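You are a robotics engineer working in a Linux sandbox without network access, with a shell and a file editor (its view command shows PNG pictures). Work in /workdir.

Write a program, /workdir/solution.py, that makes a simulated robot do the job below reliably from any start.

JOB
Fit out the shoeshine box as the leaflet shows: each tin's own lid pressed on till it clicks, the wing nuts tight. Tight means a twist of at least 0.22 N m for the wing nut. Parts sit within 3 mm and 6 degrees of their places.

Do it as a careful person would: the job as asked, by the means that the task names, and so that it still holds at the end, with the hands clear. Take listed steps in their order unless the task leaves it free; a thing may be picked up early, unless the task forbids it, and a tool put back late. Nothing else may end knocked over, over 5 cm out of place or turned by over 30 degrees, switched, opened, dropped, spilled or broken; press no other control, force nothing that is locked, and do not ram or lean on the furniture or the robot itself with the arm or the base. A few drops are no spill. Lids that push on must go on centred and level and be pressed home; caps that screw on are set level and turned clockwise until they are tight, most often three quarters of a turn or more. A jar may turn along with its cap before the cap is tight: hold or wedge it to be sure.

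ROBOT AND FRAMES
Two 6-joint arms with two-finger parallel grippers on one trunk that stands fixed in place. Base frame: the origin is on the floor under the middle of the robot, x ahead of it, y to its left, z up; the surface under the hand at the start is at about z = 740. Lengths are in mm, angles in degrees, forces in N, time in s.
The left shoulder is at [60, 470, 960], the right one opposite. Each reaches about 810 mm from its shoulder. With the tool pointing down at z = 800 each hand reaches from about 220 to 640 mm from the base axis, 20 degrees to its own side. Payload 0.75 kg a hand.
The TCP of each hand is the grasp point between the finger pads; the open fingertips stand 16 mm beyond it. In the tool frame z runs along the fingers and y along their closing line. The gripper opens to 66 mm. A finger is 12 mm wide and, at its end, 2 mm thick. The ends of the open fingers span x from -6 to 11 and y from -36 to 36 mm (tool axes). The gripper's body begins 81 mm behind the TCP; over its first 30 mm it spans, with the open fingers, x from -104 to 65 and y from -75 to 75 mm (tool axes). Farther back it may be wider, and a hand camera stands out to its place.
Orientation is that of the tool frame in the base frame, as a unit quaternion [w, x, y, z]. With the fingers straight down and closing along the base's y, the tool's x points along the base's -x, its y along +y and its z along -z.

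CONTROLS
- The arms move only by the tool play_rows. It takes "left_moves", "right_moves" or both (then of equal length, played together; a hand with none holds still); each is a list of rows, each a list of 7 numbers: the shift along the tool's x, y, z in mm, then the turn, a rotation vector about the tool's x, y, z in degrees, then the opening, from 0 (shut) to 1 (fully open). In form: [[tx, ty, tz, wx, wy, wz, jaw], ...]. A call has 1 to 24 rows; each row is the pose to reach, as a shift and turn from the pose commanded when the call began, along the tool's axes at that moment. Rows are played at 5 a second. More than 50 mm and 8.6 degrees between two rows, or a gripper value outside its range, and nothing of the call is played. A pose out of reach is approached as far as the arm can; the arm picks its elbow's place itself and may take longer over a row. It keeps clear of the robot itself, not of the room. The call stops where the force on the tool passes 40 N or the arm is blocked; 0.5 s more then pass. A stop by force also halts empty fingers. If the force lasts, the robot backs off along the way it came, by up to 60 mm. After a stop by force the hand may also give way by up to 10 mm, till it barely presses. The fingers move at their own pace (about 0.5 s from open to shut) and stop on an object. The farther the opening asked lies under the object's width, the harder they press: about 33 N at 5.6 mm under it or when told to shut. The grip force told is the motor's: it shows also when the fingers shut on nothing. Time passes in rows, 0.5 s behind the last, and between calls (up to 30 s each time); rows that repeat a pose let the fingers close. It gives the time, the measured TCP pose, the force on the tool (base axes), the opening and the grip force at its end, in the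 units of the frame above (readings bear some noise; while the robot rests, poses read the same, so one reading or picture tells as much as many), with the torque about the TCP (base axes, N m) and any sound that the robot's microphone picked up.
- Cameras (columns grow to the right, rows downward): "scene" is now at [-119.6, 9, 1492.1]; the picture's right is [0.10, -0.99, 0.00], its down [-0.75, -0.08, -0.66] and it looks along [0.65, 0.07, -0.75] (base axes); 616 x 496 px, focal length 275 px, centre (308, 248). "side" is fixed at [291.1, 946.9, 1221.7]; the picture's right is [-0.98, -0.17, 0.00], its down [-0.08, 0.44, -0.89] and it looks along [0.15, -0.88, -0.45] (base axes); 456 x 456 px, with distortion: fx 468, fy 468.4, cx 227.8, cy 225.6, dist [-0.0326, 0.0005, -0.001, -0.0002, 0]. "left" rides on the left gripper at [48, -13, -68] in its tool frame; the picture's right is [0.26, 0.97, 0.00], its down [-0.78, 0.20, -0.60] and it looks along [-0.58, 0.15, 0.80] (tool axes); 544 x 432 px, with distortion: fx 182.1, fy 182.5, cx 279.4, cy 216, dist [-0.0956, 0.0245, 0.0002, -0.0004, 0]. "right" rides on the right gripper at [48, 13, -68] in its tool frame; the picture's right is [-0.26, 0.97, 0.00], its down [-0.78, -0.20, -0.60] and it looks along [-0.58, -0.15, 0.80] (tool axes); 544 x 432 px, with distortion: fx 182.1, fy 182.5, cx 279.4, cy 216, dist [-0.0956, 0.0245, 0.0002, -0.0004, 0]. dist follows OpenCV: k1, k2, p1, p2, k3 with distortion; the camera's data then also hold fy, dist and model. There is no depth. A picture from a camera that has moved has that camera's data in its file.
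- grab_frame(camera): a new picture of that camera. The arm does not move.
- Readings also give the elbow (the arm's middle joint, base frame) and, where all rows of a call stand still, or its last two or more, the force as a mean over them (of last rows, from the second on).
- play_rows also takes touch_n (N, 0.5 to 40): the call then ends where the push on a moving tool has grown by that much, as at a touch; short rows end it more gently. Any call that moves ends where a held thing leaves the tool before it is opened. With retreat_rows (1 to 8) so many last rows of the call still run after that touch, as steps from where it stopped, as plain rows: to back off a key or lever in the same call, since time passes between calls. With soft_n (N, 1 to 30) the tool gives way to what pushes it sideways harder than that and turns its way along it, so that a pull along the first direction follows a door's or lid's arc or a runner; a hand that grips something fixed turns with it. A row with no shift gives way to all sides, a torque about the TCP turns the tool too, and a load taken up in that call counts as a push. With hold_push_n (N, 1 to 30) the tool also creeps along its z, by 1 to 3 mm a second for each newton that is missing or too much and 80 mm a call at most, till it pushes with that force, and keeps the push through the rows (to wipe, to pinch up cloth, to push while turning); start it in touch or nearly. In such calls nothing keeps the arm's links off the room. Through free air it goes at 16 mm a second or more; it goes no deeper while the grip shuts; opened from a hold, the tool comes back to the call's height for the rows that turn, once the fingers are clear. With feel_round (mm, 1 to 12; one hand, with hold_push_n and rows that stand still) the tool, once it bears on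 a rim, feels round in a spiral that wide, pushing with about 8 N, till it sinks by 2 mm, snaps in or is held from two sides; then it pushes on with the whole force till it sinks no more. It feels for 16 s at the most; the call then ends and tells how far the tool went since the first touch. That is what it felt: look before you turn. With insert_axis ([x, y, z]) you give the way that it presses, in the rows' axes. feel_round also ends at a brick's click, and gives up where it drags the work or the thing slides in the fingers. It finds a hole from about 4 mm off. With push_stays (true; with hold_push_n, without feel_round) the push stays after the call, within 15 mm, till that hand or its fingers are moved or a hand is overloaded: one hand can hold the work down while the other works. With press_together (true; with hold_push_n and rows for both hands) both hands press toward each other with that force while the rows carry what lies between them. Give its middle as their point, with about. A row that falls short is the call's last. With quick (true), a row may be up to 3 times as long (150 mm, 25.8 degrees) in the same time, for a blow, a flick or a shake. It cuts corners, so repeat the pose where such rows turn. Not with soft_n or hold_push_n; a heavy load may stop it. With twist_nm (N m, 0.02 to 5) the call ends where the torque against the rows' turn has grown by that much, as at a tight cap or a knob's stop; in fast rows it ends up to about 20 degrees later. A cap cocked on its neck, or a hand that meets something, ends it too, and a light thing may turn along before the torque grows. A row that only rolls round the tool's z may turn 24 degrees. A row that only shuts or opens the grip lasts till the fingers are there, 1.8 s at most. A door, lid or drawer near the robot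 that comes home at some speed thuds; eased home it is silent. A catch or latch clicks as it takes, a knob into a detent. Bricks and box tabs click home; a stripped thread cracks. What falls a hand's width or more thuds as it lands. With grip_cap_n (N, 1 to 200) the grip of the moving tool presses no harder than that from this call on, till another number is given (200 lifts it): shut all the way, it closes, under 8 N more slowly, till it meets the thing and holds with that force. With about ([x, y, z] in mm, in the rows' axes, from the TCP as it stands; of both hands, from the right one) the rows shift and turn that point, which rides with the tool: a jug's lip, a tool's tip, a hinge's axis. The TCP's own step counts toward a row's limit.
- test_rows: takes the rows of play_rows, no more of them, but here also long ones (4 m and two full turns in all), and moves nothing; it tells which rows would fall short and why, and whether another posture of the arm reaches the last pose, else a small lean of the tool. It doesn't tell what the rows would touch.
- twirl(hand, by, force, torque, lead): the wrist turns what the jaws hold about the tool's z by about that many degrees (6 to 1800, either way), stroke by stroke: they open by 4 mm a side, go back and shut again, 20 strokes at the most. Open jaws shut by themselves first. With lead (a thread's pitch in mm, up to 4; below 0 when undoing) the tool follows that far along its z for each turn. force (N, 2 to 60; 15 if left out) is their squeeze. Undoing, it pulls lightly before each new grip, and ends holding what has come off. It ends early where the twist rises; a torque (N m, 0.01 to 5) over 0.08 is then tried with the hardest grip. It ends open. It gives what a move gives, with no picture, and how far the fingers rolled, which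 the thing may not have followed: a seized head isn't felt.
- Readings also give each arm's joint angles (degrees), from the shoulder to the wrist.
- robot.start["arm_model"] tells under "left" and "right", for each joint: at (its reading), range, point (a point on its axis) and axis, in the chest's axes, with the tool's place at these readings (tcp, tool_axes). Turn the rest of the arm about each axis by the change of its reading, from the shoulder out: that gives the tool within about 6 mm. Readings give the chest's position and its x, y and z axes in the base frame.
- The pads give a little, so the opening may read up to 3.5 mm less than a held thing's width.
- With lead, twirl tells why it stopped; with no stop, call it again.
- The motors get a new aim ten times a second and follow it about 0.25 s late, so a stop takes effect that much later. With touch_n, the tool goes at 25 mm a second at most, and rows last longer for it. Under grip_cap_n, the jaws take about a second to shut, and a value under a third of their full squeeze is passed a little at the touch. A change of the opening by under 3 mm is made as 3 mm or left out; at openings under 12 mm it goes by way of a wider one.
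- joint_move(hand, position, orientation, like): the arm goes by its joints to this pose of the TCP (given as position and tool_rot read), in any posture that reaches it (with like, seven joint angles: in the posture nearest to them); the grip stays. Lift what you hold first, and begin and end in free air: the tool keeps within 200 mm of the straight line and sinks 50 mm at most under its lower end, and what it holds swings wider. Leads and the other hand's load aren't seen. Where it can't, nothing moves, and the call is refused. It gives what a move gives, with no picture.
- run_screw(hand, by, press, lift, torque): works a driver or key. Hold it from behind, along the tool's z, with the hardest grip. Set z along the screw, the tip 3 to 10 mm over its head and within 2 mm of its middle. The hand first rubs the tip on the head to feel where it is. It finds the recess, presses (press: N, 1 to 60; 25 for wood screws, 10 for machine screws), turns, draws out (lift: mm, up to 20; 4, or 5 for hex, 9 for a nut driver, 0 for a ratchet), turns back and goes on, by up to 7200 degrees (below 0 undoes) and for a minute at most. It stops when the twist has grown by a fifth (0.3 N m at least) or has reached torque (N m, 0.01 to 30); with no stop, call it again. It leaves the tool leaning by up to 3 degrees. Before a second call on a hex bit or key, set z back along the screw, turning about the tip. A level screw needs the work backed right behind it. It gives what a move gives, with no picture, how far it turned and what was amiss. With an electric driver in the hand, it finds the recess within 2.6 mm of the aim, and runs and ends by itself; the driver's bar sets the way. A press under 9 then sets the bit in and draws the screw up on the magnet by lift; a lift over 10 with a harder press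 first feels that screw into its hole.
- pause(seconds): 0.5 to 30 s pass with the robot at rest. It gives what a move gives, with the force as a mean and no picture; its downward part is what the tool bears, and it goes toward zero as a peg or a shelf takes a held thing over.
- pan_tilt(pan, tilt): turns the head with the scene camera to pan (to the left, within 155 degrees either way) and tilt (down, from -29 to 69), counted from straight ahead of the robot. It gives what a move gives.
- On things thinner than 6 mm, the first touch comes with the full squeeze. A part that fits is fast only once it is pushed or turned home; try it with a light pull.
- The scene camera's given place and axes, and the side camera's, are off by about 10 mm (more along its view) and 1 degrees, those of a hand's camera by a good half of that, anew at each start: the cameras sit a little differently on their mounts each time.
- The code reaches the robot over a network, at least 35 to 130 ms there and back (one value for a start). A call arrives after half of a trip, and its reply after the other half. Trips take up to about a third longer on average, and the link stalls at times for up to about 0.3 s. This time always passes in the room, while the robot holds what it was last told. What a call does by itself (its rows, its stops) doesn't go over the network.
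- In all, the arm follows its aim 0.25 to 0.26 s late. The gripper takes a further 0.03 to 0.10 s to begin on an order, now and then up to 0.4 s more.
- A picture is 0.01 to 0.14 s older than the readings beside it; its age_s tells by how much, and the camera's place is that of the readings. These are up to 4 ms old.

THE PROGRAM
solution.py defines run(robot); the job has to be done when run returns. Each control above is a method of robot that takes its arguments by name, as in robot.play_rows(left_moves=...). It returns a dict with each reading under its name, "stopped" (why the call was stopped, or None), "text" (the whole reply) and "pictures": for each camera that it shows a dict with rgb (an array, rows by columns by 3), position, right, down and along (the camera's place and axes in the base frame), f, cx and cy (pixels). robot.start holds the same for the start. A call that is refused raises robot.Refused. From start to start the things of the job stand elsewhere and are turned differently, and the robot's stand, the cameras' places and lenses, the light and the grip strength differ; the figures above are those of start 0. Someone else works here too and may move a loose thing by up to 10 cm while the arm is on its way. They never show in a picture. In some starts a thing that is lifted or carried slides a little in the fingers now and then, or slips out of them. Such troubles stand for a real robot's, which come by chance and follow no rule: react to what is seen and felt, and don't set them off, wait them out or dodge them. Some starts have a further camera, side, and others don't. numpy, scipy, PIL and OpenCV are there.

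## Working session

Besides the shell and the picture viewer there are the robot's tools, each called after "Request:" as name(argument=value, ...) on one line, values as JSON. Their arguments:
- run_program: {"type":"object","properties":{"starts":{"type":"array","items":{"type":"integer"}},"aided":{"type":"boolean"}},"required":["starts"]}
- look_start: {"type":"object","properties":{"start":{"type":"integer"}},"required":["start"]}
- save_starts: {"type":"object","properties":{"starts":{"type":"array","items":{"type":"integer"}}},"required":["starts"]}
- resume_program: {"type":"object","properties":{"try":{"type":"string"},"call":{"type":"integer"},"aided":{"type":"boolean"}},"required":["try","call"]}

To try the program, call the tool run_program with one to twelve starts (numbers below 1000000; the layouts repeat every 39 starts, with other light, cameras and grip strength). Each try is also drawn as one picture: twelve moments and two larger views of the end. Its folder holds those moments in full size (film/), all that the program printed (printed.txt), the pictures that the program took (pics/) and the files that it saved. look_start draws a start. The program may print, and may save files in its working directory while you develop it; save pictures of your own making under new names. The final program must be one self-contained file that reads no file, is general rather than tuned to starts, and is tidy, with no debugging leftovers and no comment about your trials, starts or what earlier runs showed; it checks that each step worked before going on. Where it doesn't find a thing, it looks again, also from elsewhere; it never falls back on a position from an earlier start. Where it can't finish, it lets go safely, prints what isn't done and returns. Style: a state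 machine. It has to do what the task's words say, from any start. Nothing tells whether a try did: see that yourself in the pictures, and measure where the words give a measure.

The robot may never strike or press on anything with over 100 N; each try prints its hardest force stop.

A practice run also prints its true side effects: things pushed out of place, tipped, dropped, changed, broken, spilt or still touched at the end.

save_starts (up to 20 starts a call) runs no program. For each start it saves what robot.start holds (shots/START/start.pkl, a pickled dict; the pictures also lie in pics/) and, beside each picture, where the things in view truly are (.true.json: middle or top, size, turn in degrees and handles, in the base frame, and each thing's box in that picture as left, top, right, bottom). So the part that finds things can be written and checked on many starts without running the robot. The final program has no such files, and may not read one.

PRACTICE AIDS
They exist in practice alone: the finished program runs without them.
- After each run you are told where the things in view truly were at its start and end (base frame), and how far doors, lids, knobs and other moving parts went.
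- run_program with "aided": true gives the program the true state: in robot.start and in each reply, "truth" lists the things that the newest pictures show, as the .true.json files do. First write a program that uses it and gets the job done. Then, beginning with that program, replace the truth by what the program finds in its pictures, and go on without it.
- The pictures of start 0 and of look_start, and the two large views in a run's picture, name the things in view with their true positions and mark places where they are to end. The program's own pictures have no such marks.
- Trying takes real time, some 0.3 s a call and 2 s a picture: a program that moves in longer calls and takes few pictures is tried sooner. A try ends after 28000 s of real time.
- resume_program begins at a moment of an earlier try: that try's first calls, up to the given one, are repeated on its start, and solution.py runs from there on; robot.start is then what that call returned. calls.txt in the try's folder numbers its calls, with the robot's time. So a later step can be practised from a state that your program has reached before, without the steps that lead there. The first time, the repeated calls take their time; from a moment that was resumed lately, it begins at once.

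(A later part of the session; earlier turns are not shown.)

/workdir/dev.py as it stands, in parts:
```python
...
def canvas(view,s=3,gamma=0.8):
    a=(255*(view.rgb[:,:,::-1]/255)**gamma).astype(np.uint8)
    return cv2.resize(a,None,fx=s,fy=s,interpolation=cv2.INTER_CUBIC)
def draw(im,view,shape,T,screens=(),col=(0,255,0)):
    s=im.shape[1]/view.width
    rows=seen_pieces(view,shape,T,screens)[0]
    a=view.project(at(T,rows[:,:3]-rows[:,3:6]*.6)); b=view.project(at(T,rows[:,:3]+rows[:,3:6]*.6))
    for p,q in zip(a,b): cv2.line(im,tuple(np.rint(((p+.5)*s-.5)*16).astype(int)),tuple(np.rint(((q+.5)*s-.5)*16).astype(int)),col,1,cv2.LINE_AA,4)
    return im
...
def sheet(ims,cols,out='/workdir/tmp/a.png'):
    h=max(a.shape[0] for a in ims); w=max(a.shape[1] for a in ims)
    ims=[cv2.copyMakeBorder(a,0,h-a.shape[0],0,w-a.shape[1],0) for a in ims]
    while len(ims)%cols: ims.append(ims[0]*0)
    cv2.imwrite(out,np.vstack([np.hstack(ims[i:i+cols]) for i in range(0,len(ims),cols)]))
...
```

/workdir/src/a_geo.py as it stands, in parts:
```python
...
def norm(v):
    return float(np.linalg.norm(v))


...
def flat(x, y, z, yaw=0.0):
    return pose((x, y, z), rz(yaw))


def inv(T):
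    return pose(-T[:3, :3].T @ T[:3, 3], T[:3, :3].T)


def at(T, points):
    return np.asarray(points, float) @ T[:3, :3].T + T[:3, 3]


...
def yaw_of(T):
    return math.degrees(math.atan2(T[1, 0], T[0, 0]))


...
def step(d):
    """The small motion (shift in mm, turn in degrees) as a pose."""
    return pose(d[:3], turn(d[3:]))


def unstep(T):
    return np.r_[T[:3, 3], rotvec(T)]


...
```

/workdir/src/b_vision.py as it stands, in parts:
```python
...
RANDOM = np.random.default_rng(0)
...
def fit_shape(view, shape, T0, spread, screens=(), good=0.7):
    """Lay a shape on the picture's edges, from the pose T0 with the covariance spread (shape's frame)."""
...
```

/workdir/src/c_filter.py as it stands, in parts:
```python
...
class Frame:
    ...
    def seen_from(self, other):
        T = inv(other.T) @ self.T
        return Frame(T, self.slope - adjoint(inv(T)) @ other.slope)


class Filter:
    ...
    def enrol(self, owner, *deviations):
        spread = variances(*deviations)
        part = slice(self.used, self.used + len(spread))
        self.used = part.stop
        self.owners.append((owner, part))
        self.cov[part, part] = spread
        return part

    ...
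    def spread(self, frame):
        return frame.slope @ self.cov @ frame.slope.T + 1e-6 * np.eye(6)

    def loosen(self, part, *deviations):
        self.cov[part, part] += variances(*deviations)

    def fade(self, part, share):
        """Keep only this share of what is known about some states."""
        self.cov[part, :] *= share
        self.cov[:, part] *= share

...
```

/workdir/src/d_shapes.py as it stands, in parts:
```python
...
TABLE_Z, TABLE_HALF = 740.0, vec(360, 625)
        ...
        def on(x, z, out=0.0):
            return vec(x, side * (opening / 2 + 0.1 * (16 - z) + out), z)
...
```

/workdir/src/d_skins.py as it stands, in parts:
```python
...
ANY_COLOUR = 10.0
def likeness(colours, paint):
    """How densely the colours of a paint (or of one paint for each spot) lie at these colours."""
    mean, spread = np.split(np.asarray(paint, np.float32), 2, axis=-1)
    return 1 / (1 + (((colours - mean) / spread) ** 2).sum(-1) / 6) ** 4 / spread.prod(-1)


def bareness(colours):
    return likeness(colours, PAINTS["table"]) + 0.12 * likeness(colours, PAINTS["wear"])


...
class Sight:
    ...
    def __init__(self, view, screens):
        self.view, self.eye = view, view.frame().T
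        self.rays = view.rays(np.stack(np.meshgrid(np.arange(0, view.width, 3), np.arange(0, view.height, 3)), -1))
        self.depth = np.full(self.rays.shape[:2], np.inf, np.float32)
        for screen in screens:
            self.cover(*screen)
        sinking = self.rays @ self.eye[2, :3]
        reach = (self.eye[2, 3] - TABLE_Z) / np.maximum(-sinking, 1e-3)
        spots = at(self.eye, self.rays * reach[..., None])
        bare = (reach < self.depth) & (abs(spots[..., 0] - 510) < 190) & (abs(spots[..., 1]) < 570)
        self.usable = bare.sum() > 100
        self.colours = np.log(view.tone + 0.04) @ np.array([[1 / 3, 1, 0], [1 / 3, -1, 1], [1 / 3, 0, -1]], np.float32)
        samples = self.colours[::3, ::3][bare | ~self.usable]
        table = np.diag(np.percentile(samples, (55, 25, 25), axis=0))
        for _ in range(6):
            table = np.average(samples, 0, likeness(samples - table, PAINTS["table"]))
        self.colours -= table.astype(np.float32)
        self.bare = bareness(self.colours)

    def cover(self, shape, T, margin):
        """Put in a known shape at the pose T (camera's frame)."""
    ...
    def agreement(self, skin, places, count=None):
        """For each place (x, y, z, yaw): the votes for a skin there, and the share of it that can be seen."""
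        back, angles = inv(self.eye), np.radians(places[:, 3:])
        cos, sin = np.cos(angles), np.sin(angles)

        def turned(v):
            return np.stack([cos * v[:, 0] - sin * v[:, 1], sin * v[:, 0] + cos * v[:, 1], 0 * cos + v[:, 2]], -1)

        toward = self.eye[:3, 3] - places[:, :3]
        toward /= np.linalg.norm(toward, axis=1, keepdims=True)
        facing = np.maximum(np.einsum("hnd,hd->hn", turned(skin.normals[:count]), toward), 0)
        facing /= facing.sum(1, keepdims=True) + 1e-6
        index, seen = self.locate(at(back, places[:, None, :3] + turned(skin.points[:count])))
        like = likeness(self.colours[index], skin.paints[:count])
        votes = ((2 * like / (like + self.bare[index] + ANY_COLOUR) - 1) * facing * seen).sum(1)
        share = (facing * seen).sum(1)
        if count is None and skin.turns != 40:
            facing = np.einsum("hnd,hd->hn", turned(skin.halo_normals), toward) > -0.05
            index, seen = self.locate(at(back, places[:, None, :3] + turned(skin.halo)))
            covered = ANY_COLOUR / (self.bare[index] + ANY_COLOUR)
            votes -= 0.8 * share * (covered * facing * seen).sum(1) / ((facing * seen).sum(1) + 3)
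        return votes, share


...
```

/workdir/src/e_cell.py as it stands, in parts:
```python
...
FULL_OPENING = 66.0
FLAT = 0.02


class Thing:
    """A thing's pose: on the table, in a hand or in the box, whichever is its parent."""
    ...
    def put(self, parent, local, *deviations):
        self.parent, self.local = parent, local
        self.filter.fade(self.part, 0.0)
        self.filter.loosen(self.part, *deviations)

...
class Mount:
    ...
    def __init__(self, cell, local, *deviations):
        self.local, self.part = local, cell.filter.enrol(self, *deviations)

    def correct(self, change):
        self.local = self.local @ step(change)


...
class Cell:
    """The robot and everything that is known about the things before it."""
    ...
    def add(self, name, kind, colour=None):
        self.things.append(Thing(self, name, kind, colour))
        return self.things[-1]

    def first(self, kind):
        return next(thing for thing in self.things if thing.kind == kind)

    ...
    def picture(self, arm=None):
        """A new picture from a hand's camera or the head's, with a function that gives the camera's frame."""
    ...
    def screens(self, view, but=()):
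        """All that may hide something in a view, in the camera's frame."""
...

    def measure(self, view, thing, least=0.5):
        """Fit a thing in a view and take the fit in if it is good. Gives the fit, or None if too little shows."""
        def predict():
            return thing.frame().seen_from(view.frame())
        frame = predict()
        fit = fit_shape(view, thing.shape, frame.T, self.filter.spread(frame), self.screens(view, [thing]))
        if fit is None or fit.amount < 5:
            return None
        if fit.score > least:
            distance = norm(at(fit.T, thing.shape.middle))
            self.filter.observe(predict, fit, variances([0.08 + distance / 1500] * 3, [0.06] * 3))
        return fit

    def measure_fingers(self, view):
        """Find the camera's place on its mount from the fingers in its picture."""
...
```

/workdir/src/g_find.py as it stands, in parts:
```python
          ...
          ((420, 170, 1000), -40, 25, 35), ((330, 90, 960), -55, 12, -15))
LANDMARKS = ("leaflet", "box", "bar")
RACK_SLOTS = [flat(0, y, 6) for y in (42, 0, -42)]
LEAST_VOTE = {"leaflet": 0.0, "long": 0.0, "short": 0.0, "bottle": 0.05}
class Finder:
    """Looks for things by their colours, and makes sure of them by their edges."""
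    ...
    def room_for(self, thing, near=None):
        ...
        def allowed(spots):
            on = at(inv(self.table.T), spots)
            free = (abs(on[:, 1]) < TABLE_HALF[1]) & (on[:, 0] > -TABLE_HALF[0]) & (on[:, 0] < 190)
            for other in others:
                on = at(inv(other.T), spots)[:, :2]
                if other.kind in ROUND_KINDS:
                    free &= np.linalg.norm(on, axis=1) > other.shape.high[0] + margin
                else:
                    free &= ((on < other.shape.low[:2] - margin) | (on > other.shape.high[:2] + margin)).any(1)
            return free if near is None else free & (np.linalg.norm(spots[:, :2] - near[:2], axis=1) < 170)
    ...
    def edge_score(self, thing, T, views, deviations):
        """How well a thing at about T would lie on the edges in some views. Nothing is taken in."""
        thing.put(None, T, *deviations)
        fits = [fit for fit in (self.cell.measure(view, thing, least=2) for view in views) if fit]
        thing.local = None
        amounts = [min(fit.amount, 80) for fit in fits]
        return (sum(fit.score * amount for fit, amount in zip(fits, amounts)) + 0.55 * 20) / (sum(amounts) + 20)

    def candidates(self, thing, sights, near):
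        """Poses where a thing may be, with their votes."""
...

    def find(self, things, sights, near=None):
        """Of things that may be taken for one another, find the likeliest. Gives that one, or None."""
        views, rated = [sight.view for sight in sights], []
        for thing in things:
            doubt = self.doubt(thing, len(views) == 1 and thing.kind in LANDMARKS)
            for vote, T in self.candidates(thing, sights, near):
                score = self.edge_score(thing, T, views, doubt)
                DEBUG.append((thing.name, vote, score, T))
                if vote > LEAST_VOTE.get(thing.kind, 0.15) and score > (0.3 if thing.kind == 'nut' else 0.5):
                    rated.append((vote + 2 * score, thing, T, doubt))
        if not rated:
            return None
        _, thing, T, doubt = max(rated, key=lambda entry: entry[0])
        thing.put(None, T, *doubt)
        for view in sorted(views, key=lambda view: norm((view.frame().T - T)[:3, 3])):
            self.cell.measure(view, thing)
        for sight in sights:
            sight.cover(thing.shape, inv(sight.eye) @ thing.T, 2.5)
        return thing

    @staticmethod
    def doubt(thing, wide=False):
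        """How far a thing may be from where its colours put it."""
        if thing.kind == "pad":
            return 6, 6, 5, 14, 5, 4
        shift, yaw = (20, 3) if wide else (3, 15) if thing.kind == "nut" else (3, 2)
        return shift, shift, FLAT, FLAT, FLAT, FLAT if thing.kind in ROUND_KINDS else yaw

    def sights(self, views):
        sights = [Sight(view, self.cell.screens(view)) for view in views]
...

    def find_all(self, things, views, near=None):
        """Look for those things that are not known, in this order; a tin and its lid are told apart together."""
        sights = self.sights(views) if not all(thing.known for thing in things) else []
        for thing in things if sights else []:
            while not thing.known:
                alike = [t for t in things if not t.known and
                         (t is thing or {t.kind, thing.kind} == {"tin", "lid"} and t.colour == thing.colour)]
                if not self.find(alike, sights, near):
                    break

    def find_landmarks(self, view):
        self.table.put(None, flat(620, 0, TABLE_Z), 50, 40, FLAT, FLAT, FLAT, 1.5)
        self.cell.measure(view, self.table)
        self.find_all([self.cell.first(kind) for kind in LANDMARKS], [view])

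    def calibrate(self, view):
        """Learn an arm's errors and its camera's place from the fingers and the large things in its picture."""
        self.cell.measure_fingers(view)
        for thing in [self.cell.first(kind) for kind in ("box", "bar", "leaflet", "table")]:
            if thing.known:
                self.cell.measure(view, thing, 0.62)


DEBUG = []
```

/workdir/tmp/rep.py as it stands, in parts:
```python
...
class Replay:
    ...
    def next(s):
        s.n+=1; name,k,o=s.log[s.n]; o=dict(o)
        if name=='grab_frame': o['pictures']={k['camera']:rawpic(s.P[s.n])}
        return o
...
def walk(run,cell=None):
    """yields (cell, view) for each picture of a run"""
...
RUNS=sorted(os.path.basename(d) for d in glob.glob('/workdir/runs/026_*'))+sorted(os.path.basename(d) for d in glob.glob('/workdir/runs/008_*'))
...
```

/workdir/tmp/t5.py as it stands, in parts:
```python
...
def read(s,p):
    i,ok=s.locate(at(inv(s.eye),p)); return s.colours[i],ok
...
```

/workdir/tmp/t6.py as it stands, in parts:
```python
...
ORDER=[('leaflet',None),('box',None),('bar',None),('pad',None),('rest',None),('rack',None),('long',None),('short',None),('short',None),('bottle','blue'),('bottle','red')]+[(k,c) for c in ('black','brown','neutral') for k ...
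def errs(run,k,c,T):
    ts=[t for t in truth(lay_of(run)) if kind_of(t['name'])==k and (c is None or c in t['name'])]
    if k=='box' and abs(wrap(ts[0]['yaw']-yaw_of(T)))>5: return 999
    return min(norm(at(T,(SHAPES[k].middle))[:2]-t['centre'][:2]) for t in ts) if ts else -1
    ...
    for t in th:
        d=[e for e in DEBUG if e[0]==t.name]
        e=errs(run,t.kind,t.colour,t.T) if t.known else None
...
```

View /workdir/tmp/b.png

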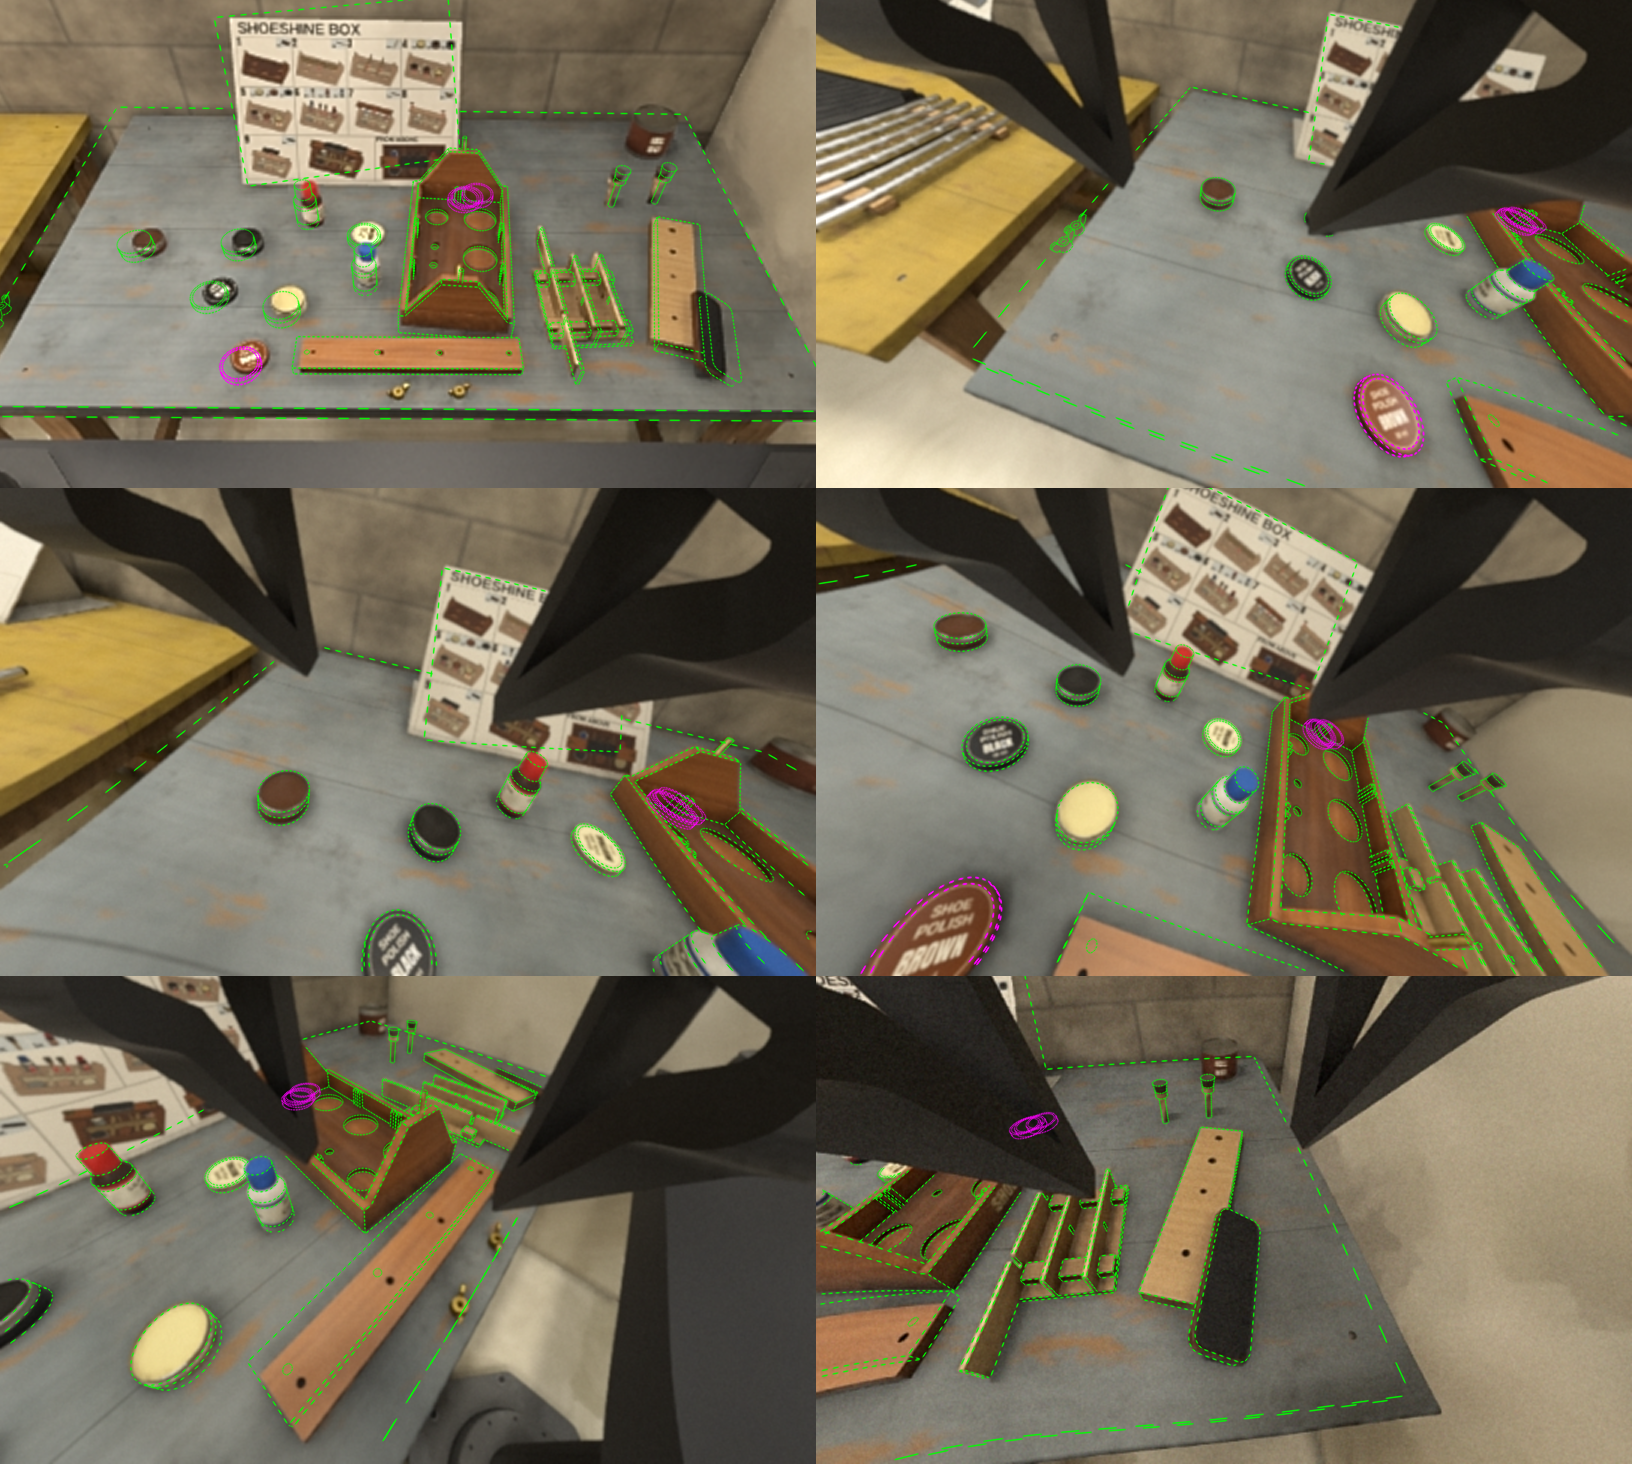

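View /workdir/tmp/a.png

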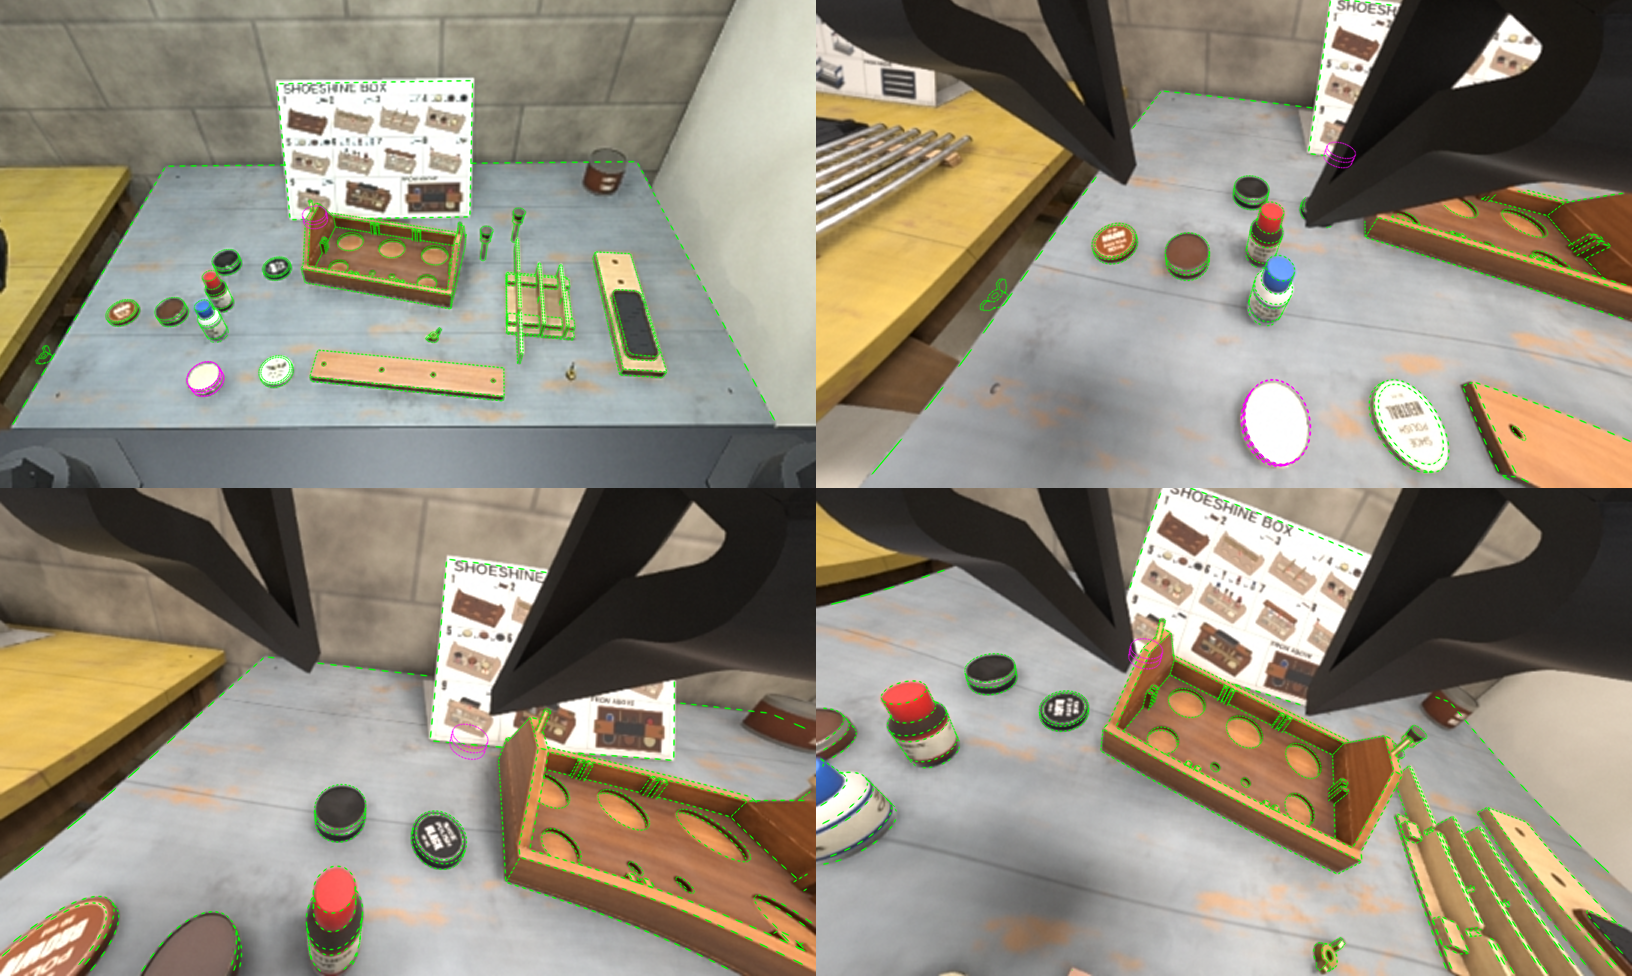

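```bash
cd /workdir && cat > tmp/t8.py <<'E'
from t6 import *
import t6
# print the sequence of fits in the calibration
_m=Cell.measure
def m(self,view,thing,least=0.5):
    f=_m(self,view,thing,least)
    if least<2 and thing.kind in('table','leaflet','box','bar'): OUT.append('%s%s'%(thing.kind[:3],'-' if f is None else '%.0f/%.0f'%(100*f.score,f.amount)))
    return f
Cell.measure=m
_f=Cell.measure_fingers
def mf(self,view):
    f=_f(self,view); OUT.append('| f%.0f'%(100*f.score) if f else '| f-'); return f
Cell.measure_fingers=mf
for run in RUNS[int(sys.argv[1]):int(sys.argv[2])]:
    OUT=[]; V=[]
    for cell,v in walk(run):
        if not V:
            F=Finder(cell); th=[cell.add(k+(c or '')[:3],k,c) for k,c in ORDER]; F.find_landmarks(v)
        elif run<'020': break
        else: F.calibrate(v)
        V.append(v)
    print(run[4:],' '.join(OUT),errs(run,'box',None,cell.first('box').T))
E
(./py tmp/t8.py 0 5 > tmp/o1 &  ./py tmp/t8.py 9 10 > tmp/o2; ./py tmp/t8.py 12 24 >> tmp/o2; wait); cat tmp/o1 tmp/o2
```

```text
start100 tab83/86 lea80/62 box81/206 bar95/70 | f89 box89/152 bar98/63 lea95/20 tab95/37 | f91 box82/210 bar- lea88/44 tab97/26 | f91 box83/539 bar- lea82/47 tab96/17 | f92 box85/470 bar96/84 lea85/23 tab82/37 | f91 box88/168 bar- lea91/19 tab54/37 | f91 box85/144 bar- lea79/50 tab72/36 | f90 box86/514 bar- lea71/56 tab89/28 | f90 box83/400 bar94/77 lea89/22 tab94/38 5.161932580434337
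start101 tab82/87 lea72/65 box79/204 bar95/73 | f92 box84/227 bar92/46 lea94/23 tab93/32 | f92 box86/426 bar- lea85/46 tab87/35 | f92 box86/478 bar- lea72/36 tab74/21 | f91 box87/446 bar94/129 lea- tab80/36 | f88 box93/71 bar97/13 lea- tab73/37 | f91 box81/170 bar- lea96/16 tab81/28 | f92 box90/329 bar- lea69/32 tab97/25 | f91 box88/250 bar97/94 lea89/23 tab94/40 2.9999560570803676
start103 tab86/173 lea79/69 box81/226 bar94/79 | f90 box79/249 bar97/21 lea- tab85/56 | f88 box78/251 bar- lea91/44 tab84/35 | f89 box81/427 bar- lea92/44 tab75/30 | f90 box83/333 bar96/123 lea94/24 tab78/38 | f92 box86/233 bar97/41 lea76/12 tab80/54 | f90 box90/341 bar- lea83/43 tab84/37 | f89 box89/476 bar- lea75/46 tab90/25 | f92 box89/407 bar95/130 lea97/12 tab93/39 2.994604552741529
start81 tab79/89 lea75/72 box87/275 bar95/92 | f89 box86/311 bar97/27 lea95/12 tab93/39 | f93 box82/197 bar- lea89/49 tab85/33 | f89 box81/582 bar- lea83/50 tab76/24 | f90 box84/497 bar95/86 lea75/18 tab72/37 | f90 box92/89 bar- lea49/6 tab77/37 | f90 box85/92 bar- lea82/24 tab80/27 | f89 box86/510 bar- lea71/50 tab93/30 | f93 box87/373 bar97/89 lea81/39 tab91/39 2.1973797070961667
start84 tab81/90 lea79/72 box85/264 bar96/87 | f90 box84/210 bar- lea- tab93/34 | f93 box84/138 bar- lea86/33 tab92/27 | f92 box81/539 bar- lea86/45 tab77/31 | f91 box84/439 bar95/70 lea85/42 tab79/37 | f38 box79/241 bar97/22 lea70/26 tab80/31 | f85 box81/149 bar- lea70/49 tab81/24 | f85 box80/572 bar- lea73/52 tab93/13 | f87 box83/530 bar95/111 lea80/15 tab93/40 2.4998326074008173
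start96 tab78/174 lea50/72 box57/243 bar81/86 | f88 box67/115 bar42/52 lea66/25 tab31/49 | f86 box73/225 bar- lea48/51 tab30/39 | f87 box77/396 bar27/53 lea45/68 tab19/24 | f89 box75/219 bar15/148 lea32/13 tab39/49 | f87 box85/190 bar35/63 lea36/16 tab31/69 | f88 box83/328 bar- lea34/32 tab26/37 | f89 box78/471 bar24/63 lea46/36 tab40/29 | f90 box85/468 bar21/143 lea46/21 tab38/51 4.129631038476673
start40 tab87/171 lea70/62 box77/193 bar95/69 3.0948298688950384
start41 tab78/173 lea64/71 box56/216 bar83/81 15.398090204119347
start42 tab81/89 lea80/72 box84/259 bar95/88 10.777275267699828
start43 tab87/173 lea72/72 box80/223 bar96/83 9.109739870010802
start44 tab84/131 lea72/68 box80/215 bar94/77 18.620884521529472
start45 tab85/133 lea82/72 box85/303 bar91/100 16.640682042705063
start46 tab80/104 lea70/68 box83/210 bar95/77 4.13226341285184
start47 tab80/89 lea75/68 box82/205 bar96/78 8.091736804882126
start48 tab56/173 lea75/69 box76/225 bar94/77 20.692313664899213
start49 tab87/172 lea74/68 box73/201 bar94/77 12.381289081279716
start50 tab80/88 lea80/72 box81/245 bar96/87 21.00773505210277
start52 tab85/173 lea77/71 box79/237 bar94/80 28.319215752351482
```

```bash
cd /workdir && python3 - <<'E'
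import re
p='src/e_cell.py'; s=open(p).read()
s=s.replace('''        self.local, self.part = local, cell.filter.enrol(self, *deviations)

    def correct(self, change):
        self.local = self.local @ step(change)
''','''        self.filter, self.nominal, self.deviations = cell.filter, local, deviations
        self.local, self.part = local, cell.filter.enrol(self, *deviations)

    def correct(self, change):
        self.local = self.local @ step(change)

    def forget(self):
        self.local = self.nominal
        self.filter.fade(self.part, 0.0)
        self.filter.loosen(self.part, *self.deviations)
''')
s=s.replace('''    def measure(self, view, thing, least=0.5):
        """Fit a thing in a view and take the fit in if it is good. Gives the fit, or None if too little shows."""
        def predict():
            return thing.frame().seen_from(view.frame())
        frame = predict()
        fit = fit_shape(view, thing.shape, frame.T, self.filter.spread(frame), self.screens(view, [thing]))
        if fit is None or fit.amount < 5:
            return None
        if fit.score > least:
''','''    def measure(self, view, thing, take=True):
        """Fit a thing in a view and take the fit in if it is good. Gives the fit, or None if too little shows."""
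        def predict():
            return thing.frame().seen_from(view.frame())
        frame, usual = predict(), USUAL_SCORE.get(thing.kind, 0.75)
        fit = fit_shape(view, thing.shape, frame.T, self.filter.spread(frame), self.screens(view, [thing]), usual)
        if fit is None or fit.amount < 5:
            return None
        fit.good = fit.score > 0.78 * usual
        if take and fit.good:
''')
s=s.replace('''FLAT = 0.02
''','''FLAT = 0.02
USUAL_SCORE = {"table": 0.84, "box": 0.8, "bar": 0.9, "rest": 0.85, "pad": 0.8, "long": 0.8, "short": 0.8,
               "rack": 0.64, "tin": 0.68, "lid": 0.68, "bottle": 0.68, "nut": 0.7}
''')
open(p,'w').write(s)

p='src/d_skins.py'; s=open(p).read()
s=s.replace('''        self.bare = bareness(self.colours)
''','''        self.bare = bareness(self.colours)
        self.burnt = np.where(view.tone[..., 1] > 0.94, 5 * ANY_COLOUR, 0)
''')
s=s.replace('''        like = likeness(self.colours[index], skin.paints[:count])
        votes = ((2 * like / (like + self.bare[index] + ANY_COLOUR) - 1) * facing * seen).sum(1)
''','''        paints, bare = skin.paints[:count], self.bare[index]
        like = likeness(self.colours[index], paints) + self.burnt[index] * (paints[:, 0] > 0.3)
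        votes = ((like - bare - 0.5 * ANY_COLOUR) / (like + bare + ANY_COLOUR) * facing * seen).sum(1)
''')
open(p,'w').write(s)

p='src/g_find.py'; s=open(p).read()
a=s.index('    def find(self, things'); b=s.index('    @staticmethod\n    def doubt')
s=s[:a]+'''    def find(self, things, sights, near=None):
        """Look for things that may be taken for one another, the likeliest first. Gives those that were found."""
        views, rated, found = [sight.view for sight in sights], [], []
        for thing in {(t.kind, t.colour): t for t in things}.values():
            doubt = self.doubt(thing, len(views) == 1 and thing.kind in LANDMARKS)
            for vote, T in self.candidates(thing, sights, near):
                score = self.edge_score(thing, T, views, doubt)
                DEBUG.append((thing.name, vote, score, T))
                if vote > LEAST_VOTE.get(thing.kind, 0.15) and score > (0.3 if thing.kind == 'nut' else 0.5):
                    rated.append((vote + 2 * score, (thing.kind, thing.colour), T, doubt))
        for merit, looks, T, doubt in sorted(rated, key=lambda entry: -entry[0]):
            thing = next((t for t in things if (t.kind, t.colour) == looks and not t.known), None)
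            if thing and all(norm((T - t.T)[:2, 3]) > 30 for t in found):
                thing.put(None, T, *doubt)
                found.append(thing)
                for view in sorted(views, key=lambda view: norm((view.frame().T - T)[:3, 3])):
                    self.cell.measure(view, thing)
                for sight in sights:
                    sight.cover(thing.shape, inv(sight.eye) @ thing.T, 2.5)
        return found

'''+s[b:]
a=s.index('    def find_all(')
s=s[:a]+'''    def find_all(self, things, views, near=None):
        """Look for those things that are not known, in this order; tins and lids are told apart together."""
        sights = self.sights(views) if not all(thing.known for thing in things) else []
        for thing in things if sights else []:
            kinds = ("tin", "lid") if thing.kind in ("tin", "lid") else (thing.kind,)
            while not thing.known and self.find([t for t in things if t.kind in kinds and not t.known], sights, near):
                pass

    def find_landmarks(self, view):
        """Find the table and the large things on it, and with them the head camera's place, till they all agree."""
        landmarks = [self.cell.first(kind) for kind in LANDMARKS]
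        for least in (0.97, 0.97, 0.95, 0.93, 0.9, 0.85, 0):
            self.cell.head.forget()
            for thing in landmarks:
                thing.local = None
            self.table.put(None, flat(RANDOM.uniform(590, 670), 0, TABLE_Z), 50, 40, FLAT, FLAT, FLAT, 1.5)
            fits = [(self.cell.measure(view, self.table), "table")]
            self.find_all(landmarks, [view])
            fits += [(t.known and self.cell.measure(view, t, take=False), t.kind) for t in landmarks]
            if np.mean([fit.score / USUAL_SCORE.get(kind, 0.75) if fit else 0 for fit, kind in fits]) > least:
                return

    def calibrate(self, view):
        """Learn an arm's errors and its camera's place from the fingers and the large things in its picture."""
        self.cell.measure_fingers(view)
        for thing in [self.cell.first(kind) for kind in ("box", "bar", "leaflet", "table")]:
            if thing.known:
                self.cell.measure(view, thing)


DEBUG = []
'''
s=s.replace('least=2','take=False').replace('LANDMARKS = ("leaflet", "box", "bar")','LANDMARKS = ("box", "bar", "leaflet")')
s=s.replace('''free = (abs(on[:, 1]) < TABLE_HALF[1]) & (on[:, 0] > -TABLE_HALF[0]) & (on[:, 0] < 190)''','''free = (abs(on[:, 1]) < TABLE_HALF[1] - 15) & (on[:, 0] > 5 - TABLE_HALF[0]) & (on[:, 0] < 190)''')
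open(p,'w').write(s)
p='tmp/t8.py'; s=open(p).read()
s=s.replace('least=0.5','take=True').replace('thing,least)','thing,take)').replace('least<2 and','take and')
open(p,'w').write(s)
p='tmp/t6.py'; s=open(p).read()
s=s.replace("d=[e for e in DEBUG if e[0]==t.name]","d=[e for e in DEBUG if e[0]==t.name]; d=d[-6:] if t.kind in LANDMARKS else d")
open(p,'w').write(s)
E
(./py tmp/t8.py 9 10 > tmp/o1;./py tmp/t8.py 12 18 >> tmp/o1 &  ./py tmp/t8.py 18 24 > tmp/o2; wait); cat tmp/o1 tmp/o2
```

```text
start96 tab84/173 box78/232 bar96/83 lea72/65 | f88 box52/153 bar39/92 lea95/26 tab80/45 | f86 box75/226 bar- lea82/49 tab84/33 | f87 box78/396 bar95/30 lea73/46 tab68/23 | f89 box74/222 bar79/141 lea79/14 tab77/38 | f87 box85/189 bar84/58 lea65/6 tab90/59 | f88 box83/327 bar- lea85/26 tab82/36 | f89 box78/470 bar96/44 lea65/35 tab90/29 | f90 box85/468 bar83/146 lea84/22 tab90/45 8.698291024659678
start40 tab87/171 box77/193 bar95/69 lea74/55 4.019947150821434
start41 tab78/173 box56/215 bar83/81 lea69/62 tab78/173 box57/215 bar83/81 lea69/61 tab78/173 box57/215 bar83/81 lea69/61 tab78/173 box56/215 bar83/81 lea70/61 tab78/173 box57/215 bar83/81 lea69/61 tab78/173 box57/215 bar83/81 lea69/62 13.984208754833231
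start42 tab81/89 box84/259 bar95/88 lea80/72 10.358182335733638
start43 tab87/173 box80/223 bar96/83 lea80/63 10.720958633929774
start44 tab84/131 box80/215 bar94/77 lea78/55 17.024697012285028
start45 tab85/133 box85/303 bar92/100 lea82/72 16.16005600282471
start46 tab80/104 box83/210 bar95/77 lea71/61 5.294241139582282
start47 tab79/89 box82/205 bar96/78 lea77/63 9.28560196643753
start48 tab65/173 box77/225 bar94/77 lea76/67 tab65/173 box77/225 bar94/77 lea76/67 tab65/173 box77/225 bar94/77 lea76/67 tab65/173 box77/225 bar94/77 lea76/67 20.73540868608339
start49 tab87/172 box74/201 bar94/77 lea77/61 12.344073631207378
start50 tab81/88 box82/245 bar96/87 lea82/67 21.713180033321777
start52 tab85/173 box79/237 bar94/80 lea77/71 27.415672485509766
```

```bash
cd /workdir && cat > tmp/t9.py <<'E'
from t6 import *
ims=[]
for run in sys.argv[1:]:
    for cell,v in walk(run):
        F=Finder(cell); th=[cell.add(k+(c or '')[:3],k,c) for k,c in ORDER]; F.find_landmarks(v); break
    print(F.table.T[:3,3],yaw_of(F.table.T),unstep(cell.head.local),v.read[:3,3])
    im=canvas(v,2.5,1); b=inv(v.frame().T)
    for t in th+[F.table]:
        if t.known: draw(im,v,t.shape,b@t.T,cell.screens(v,[t]))
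    ims.append(im[250:1000])
sheet(ims,1)
E
./py tmp/t9.py 008_start41 008_start48
```

```text
[643.62 -14.72 740.  ] -0.12437488160511206 [ -0.79  -3.75 -11.61   0.47  -0.49   1.19] [-118.2    0.1 1493.5]
[647.3   0.  740. ] 0.0 [ 0.74 -7.03 -2.97 -0.75  0.08  0.64] [-118.1    0.1 1493.6]
```

View /workdir/tmp/a.png

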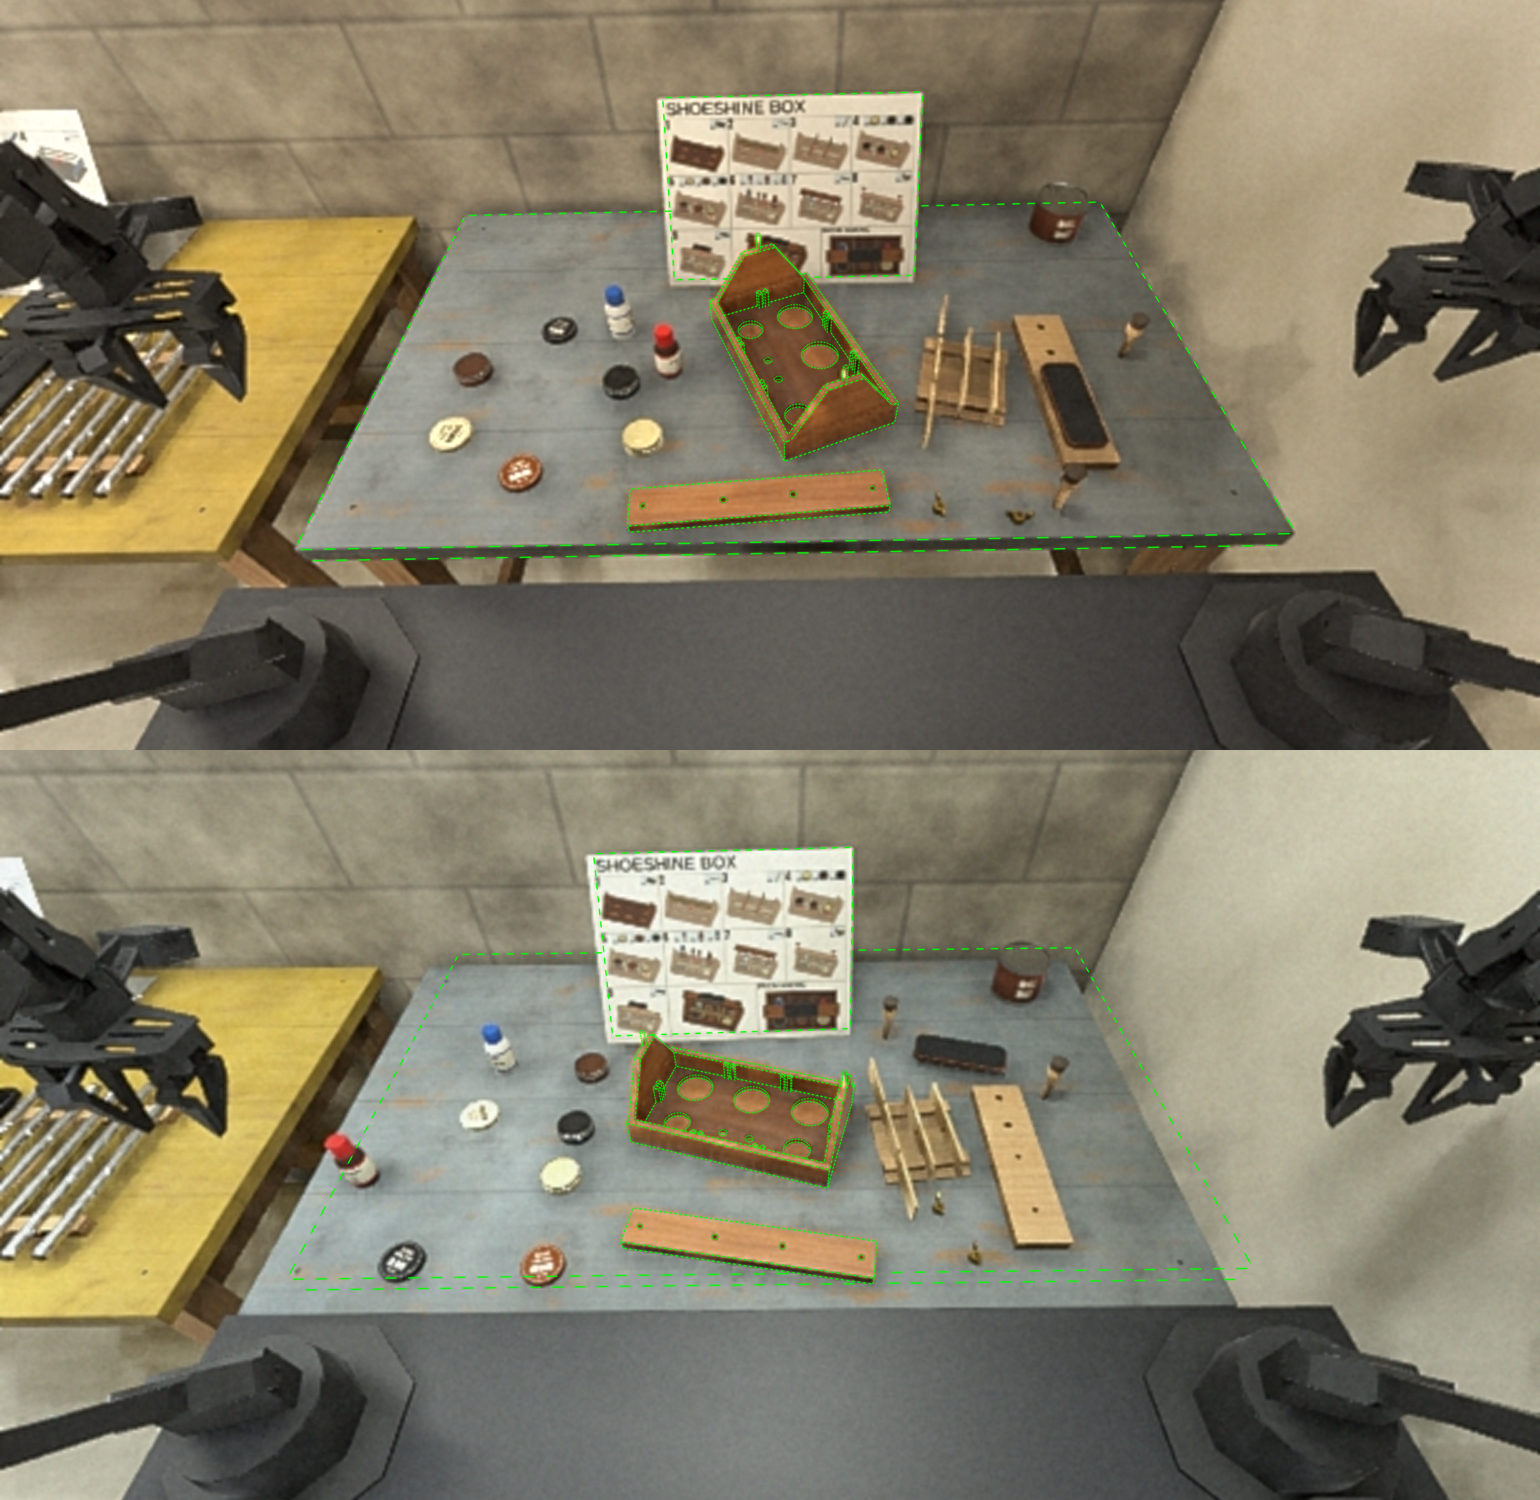

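```bash
cd /workdir && python3 - <<'E'
p='src/g_find.py'; s=open(p).read()
a=s.index('    def find_landmarks('); b=s.index('    def calibrate(')
s=s[:a]+'''    def find_landmarks(self, view):
        """Find the large things and the table, and with them the head camera's place, till they all agree."""
        landmarks = [self.cell.first(kind) for kind in LANDMARKS]
        for least in (0.97, 0.97, 0.95, 0.93, 0.9, 0.85, 0):
            self.cell.head.forget()
            for thing in landmarks + [self.table]:
                thing.local = None
            self.find_all(landmarks[:2], [view])
            doubt = (25, 40, FLAT, FLAT, FLAT, 1)
            places = [flat(x, 0, TABLE_Z) for x in range(560, 720, 30)]
            self.table.put(None, max(places, key=lambda T: self.edge_score(self.table, T, [view], doubt)), *doubt)
            self.cell.measure(view, self.table)
            self.find_all(landmarks, [view])
            fits = [(t.known and self.cell.measure(view, t, take=False), t.kind) for t in landmarks + [self.table]]
            if np.mean([fit.score / USUAL_SCORE.get(kind, 0.75) if fit else 0 for fit, kind in fits]) > least:
                return

'''+s[b:]
s=s.replace('''            on = at(inv(self.table.T), spots)
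''','''            on = at(inv(self.table.T if self.table.known else flat(580, 0, TABLE_Z)), spots)
''')
open(p,'w').write(s)
E
( (./py tmp/t8.py 9 10;./py tmp/t8.py 12 18) > tmp/o1 &  ./py tmp/t8.py 18 24 > tmp/o2; wait); cat tmp/o1 tmp/o2
```

```text
start96 box78/233 bar97/83 tab83/173 lea73/65 | f88 box53/172 bar39/92 lea92/24 tab86/45 | f86 box75/226 bar- lea86/49 tab84/33 | f87 box78/396 bar95/30 lea74/46 tab69/23 | f89 box74/222 bar78/141 lea87/13 tab77/38 | f87 box85/189 bar85/58 lea65/6 tab90/59 | f88 box83/326 bar- lea84/26 tab82/36 | f89 box78/470 bar96/44 lea65/35 tab90/29 | f90 box85/468 bar83/146 lea82/22 tab90/45 10.649416799741571
start40 box77/193 bar95/69 tab87/171 lea74/55 4.748515212974546
start41 box77/209 bar95/79 tab83/173 lea77/63 22.830144543000337
start42 box84/260 bar95/84 tab81/89 lea80/72 8.580465575383885
start43 box80/223 bar96/83 tab87/173 lea80/63 11.479997901129227
start44 box80/215 bar94/77 tab83/119 lea79/55 16.412344378128353
start45 box85/303 bar92/100 tab85/132 lea81/72 17.797390991147463
start46 box83/210 bar95/77 tab79/88 lea73/61 5.0669661731158895
start47 box82/205 bar97/78 tab53/160 lea83/63 6.689970939643226
start48 box77/225 bar94/77 tab82/131 lea77/68 box77/225 bar94/77 tab81/132 lea77/68 13.102907427500497
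start49 box74/201 bar93/77 tab87/172 lea77/61 9.60191546726602
start50 box82/246 bar96/84 tab80/88 lea82/67 23.683901611829185
start52 box79/237 bar94/80 tab85/173 lea77/71 21.95002297341792
```

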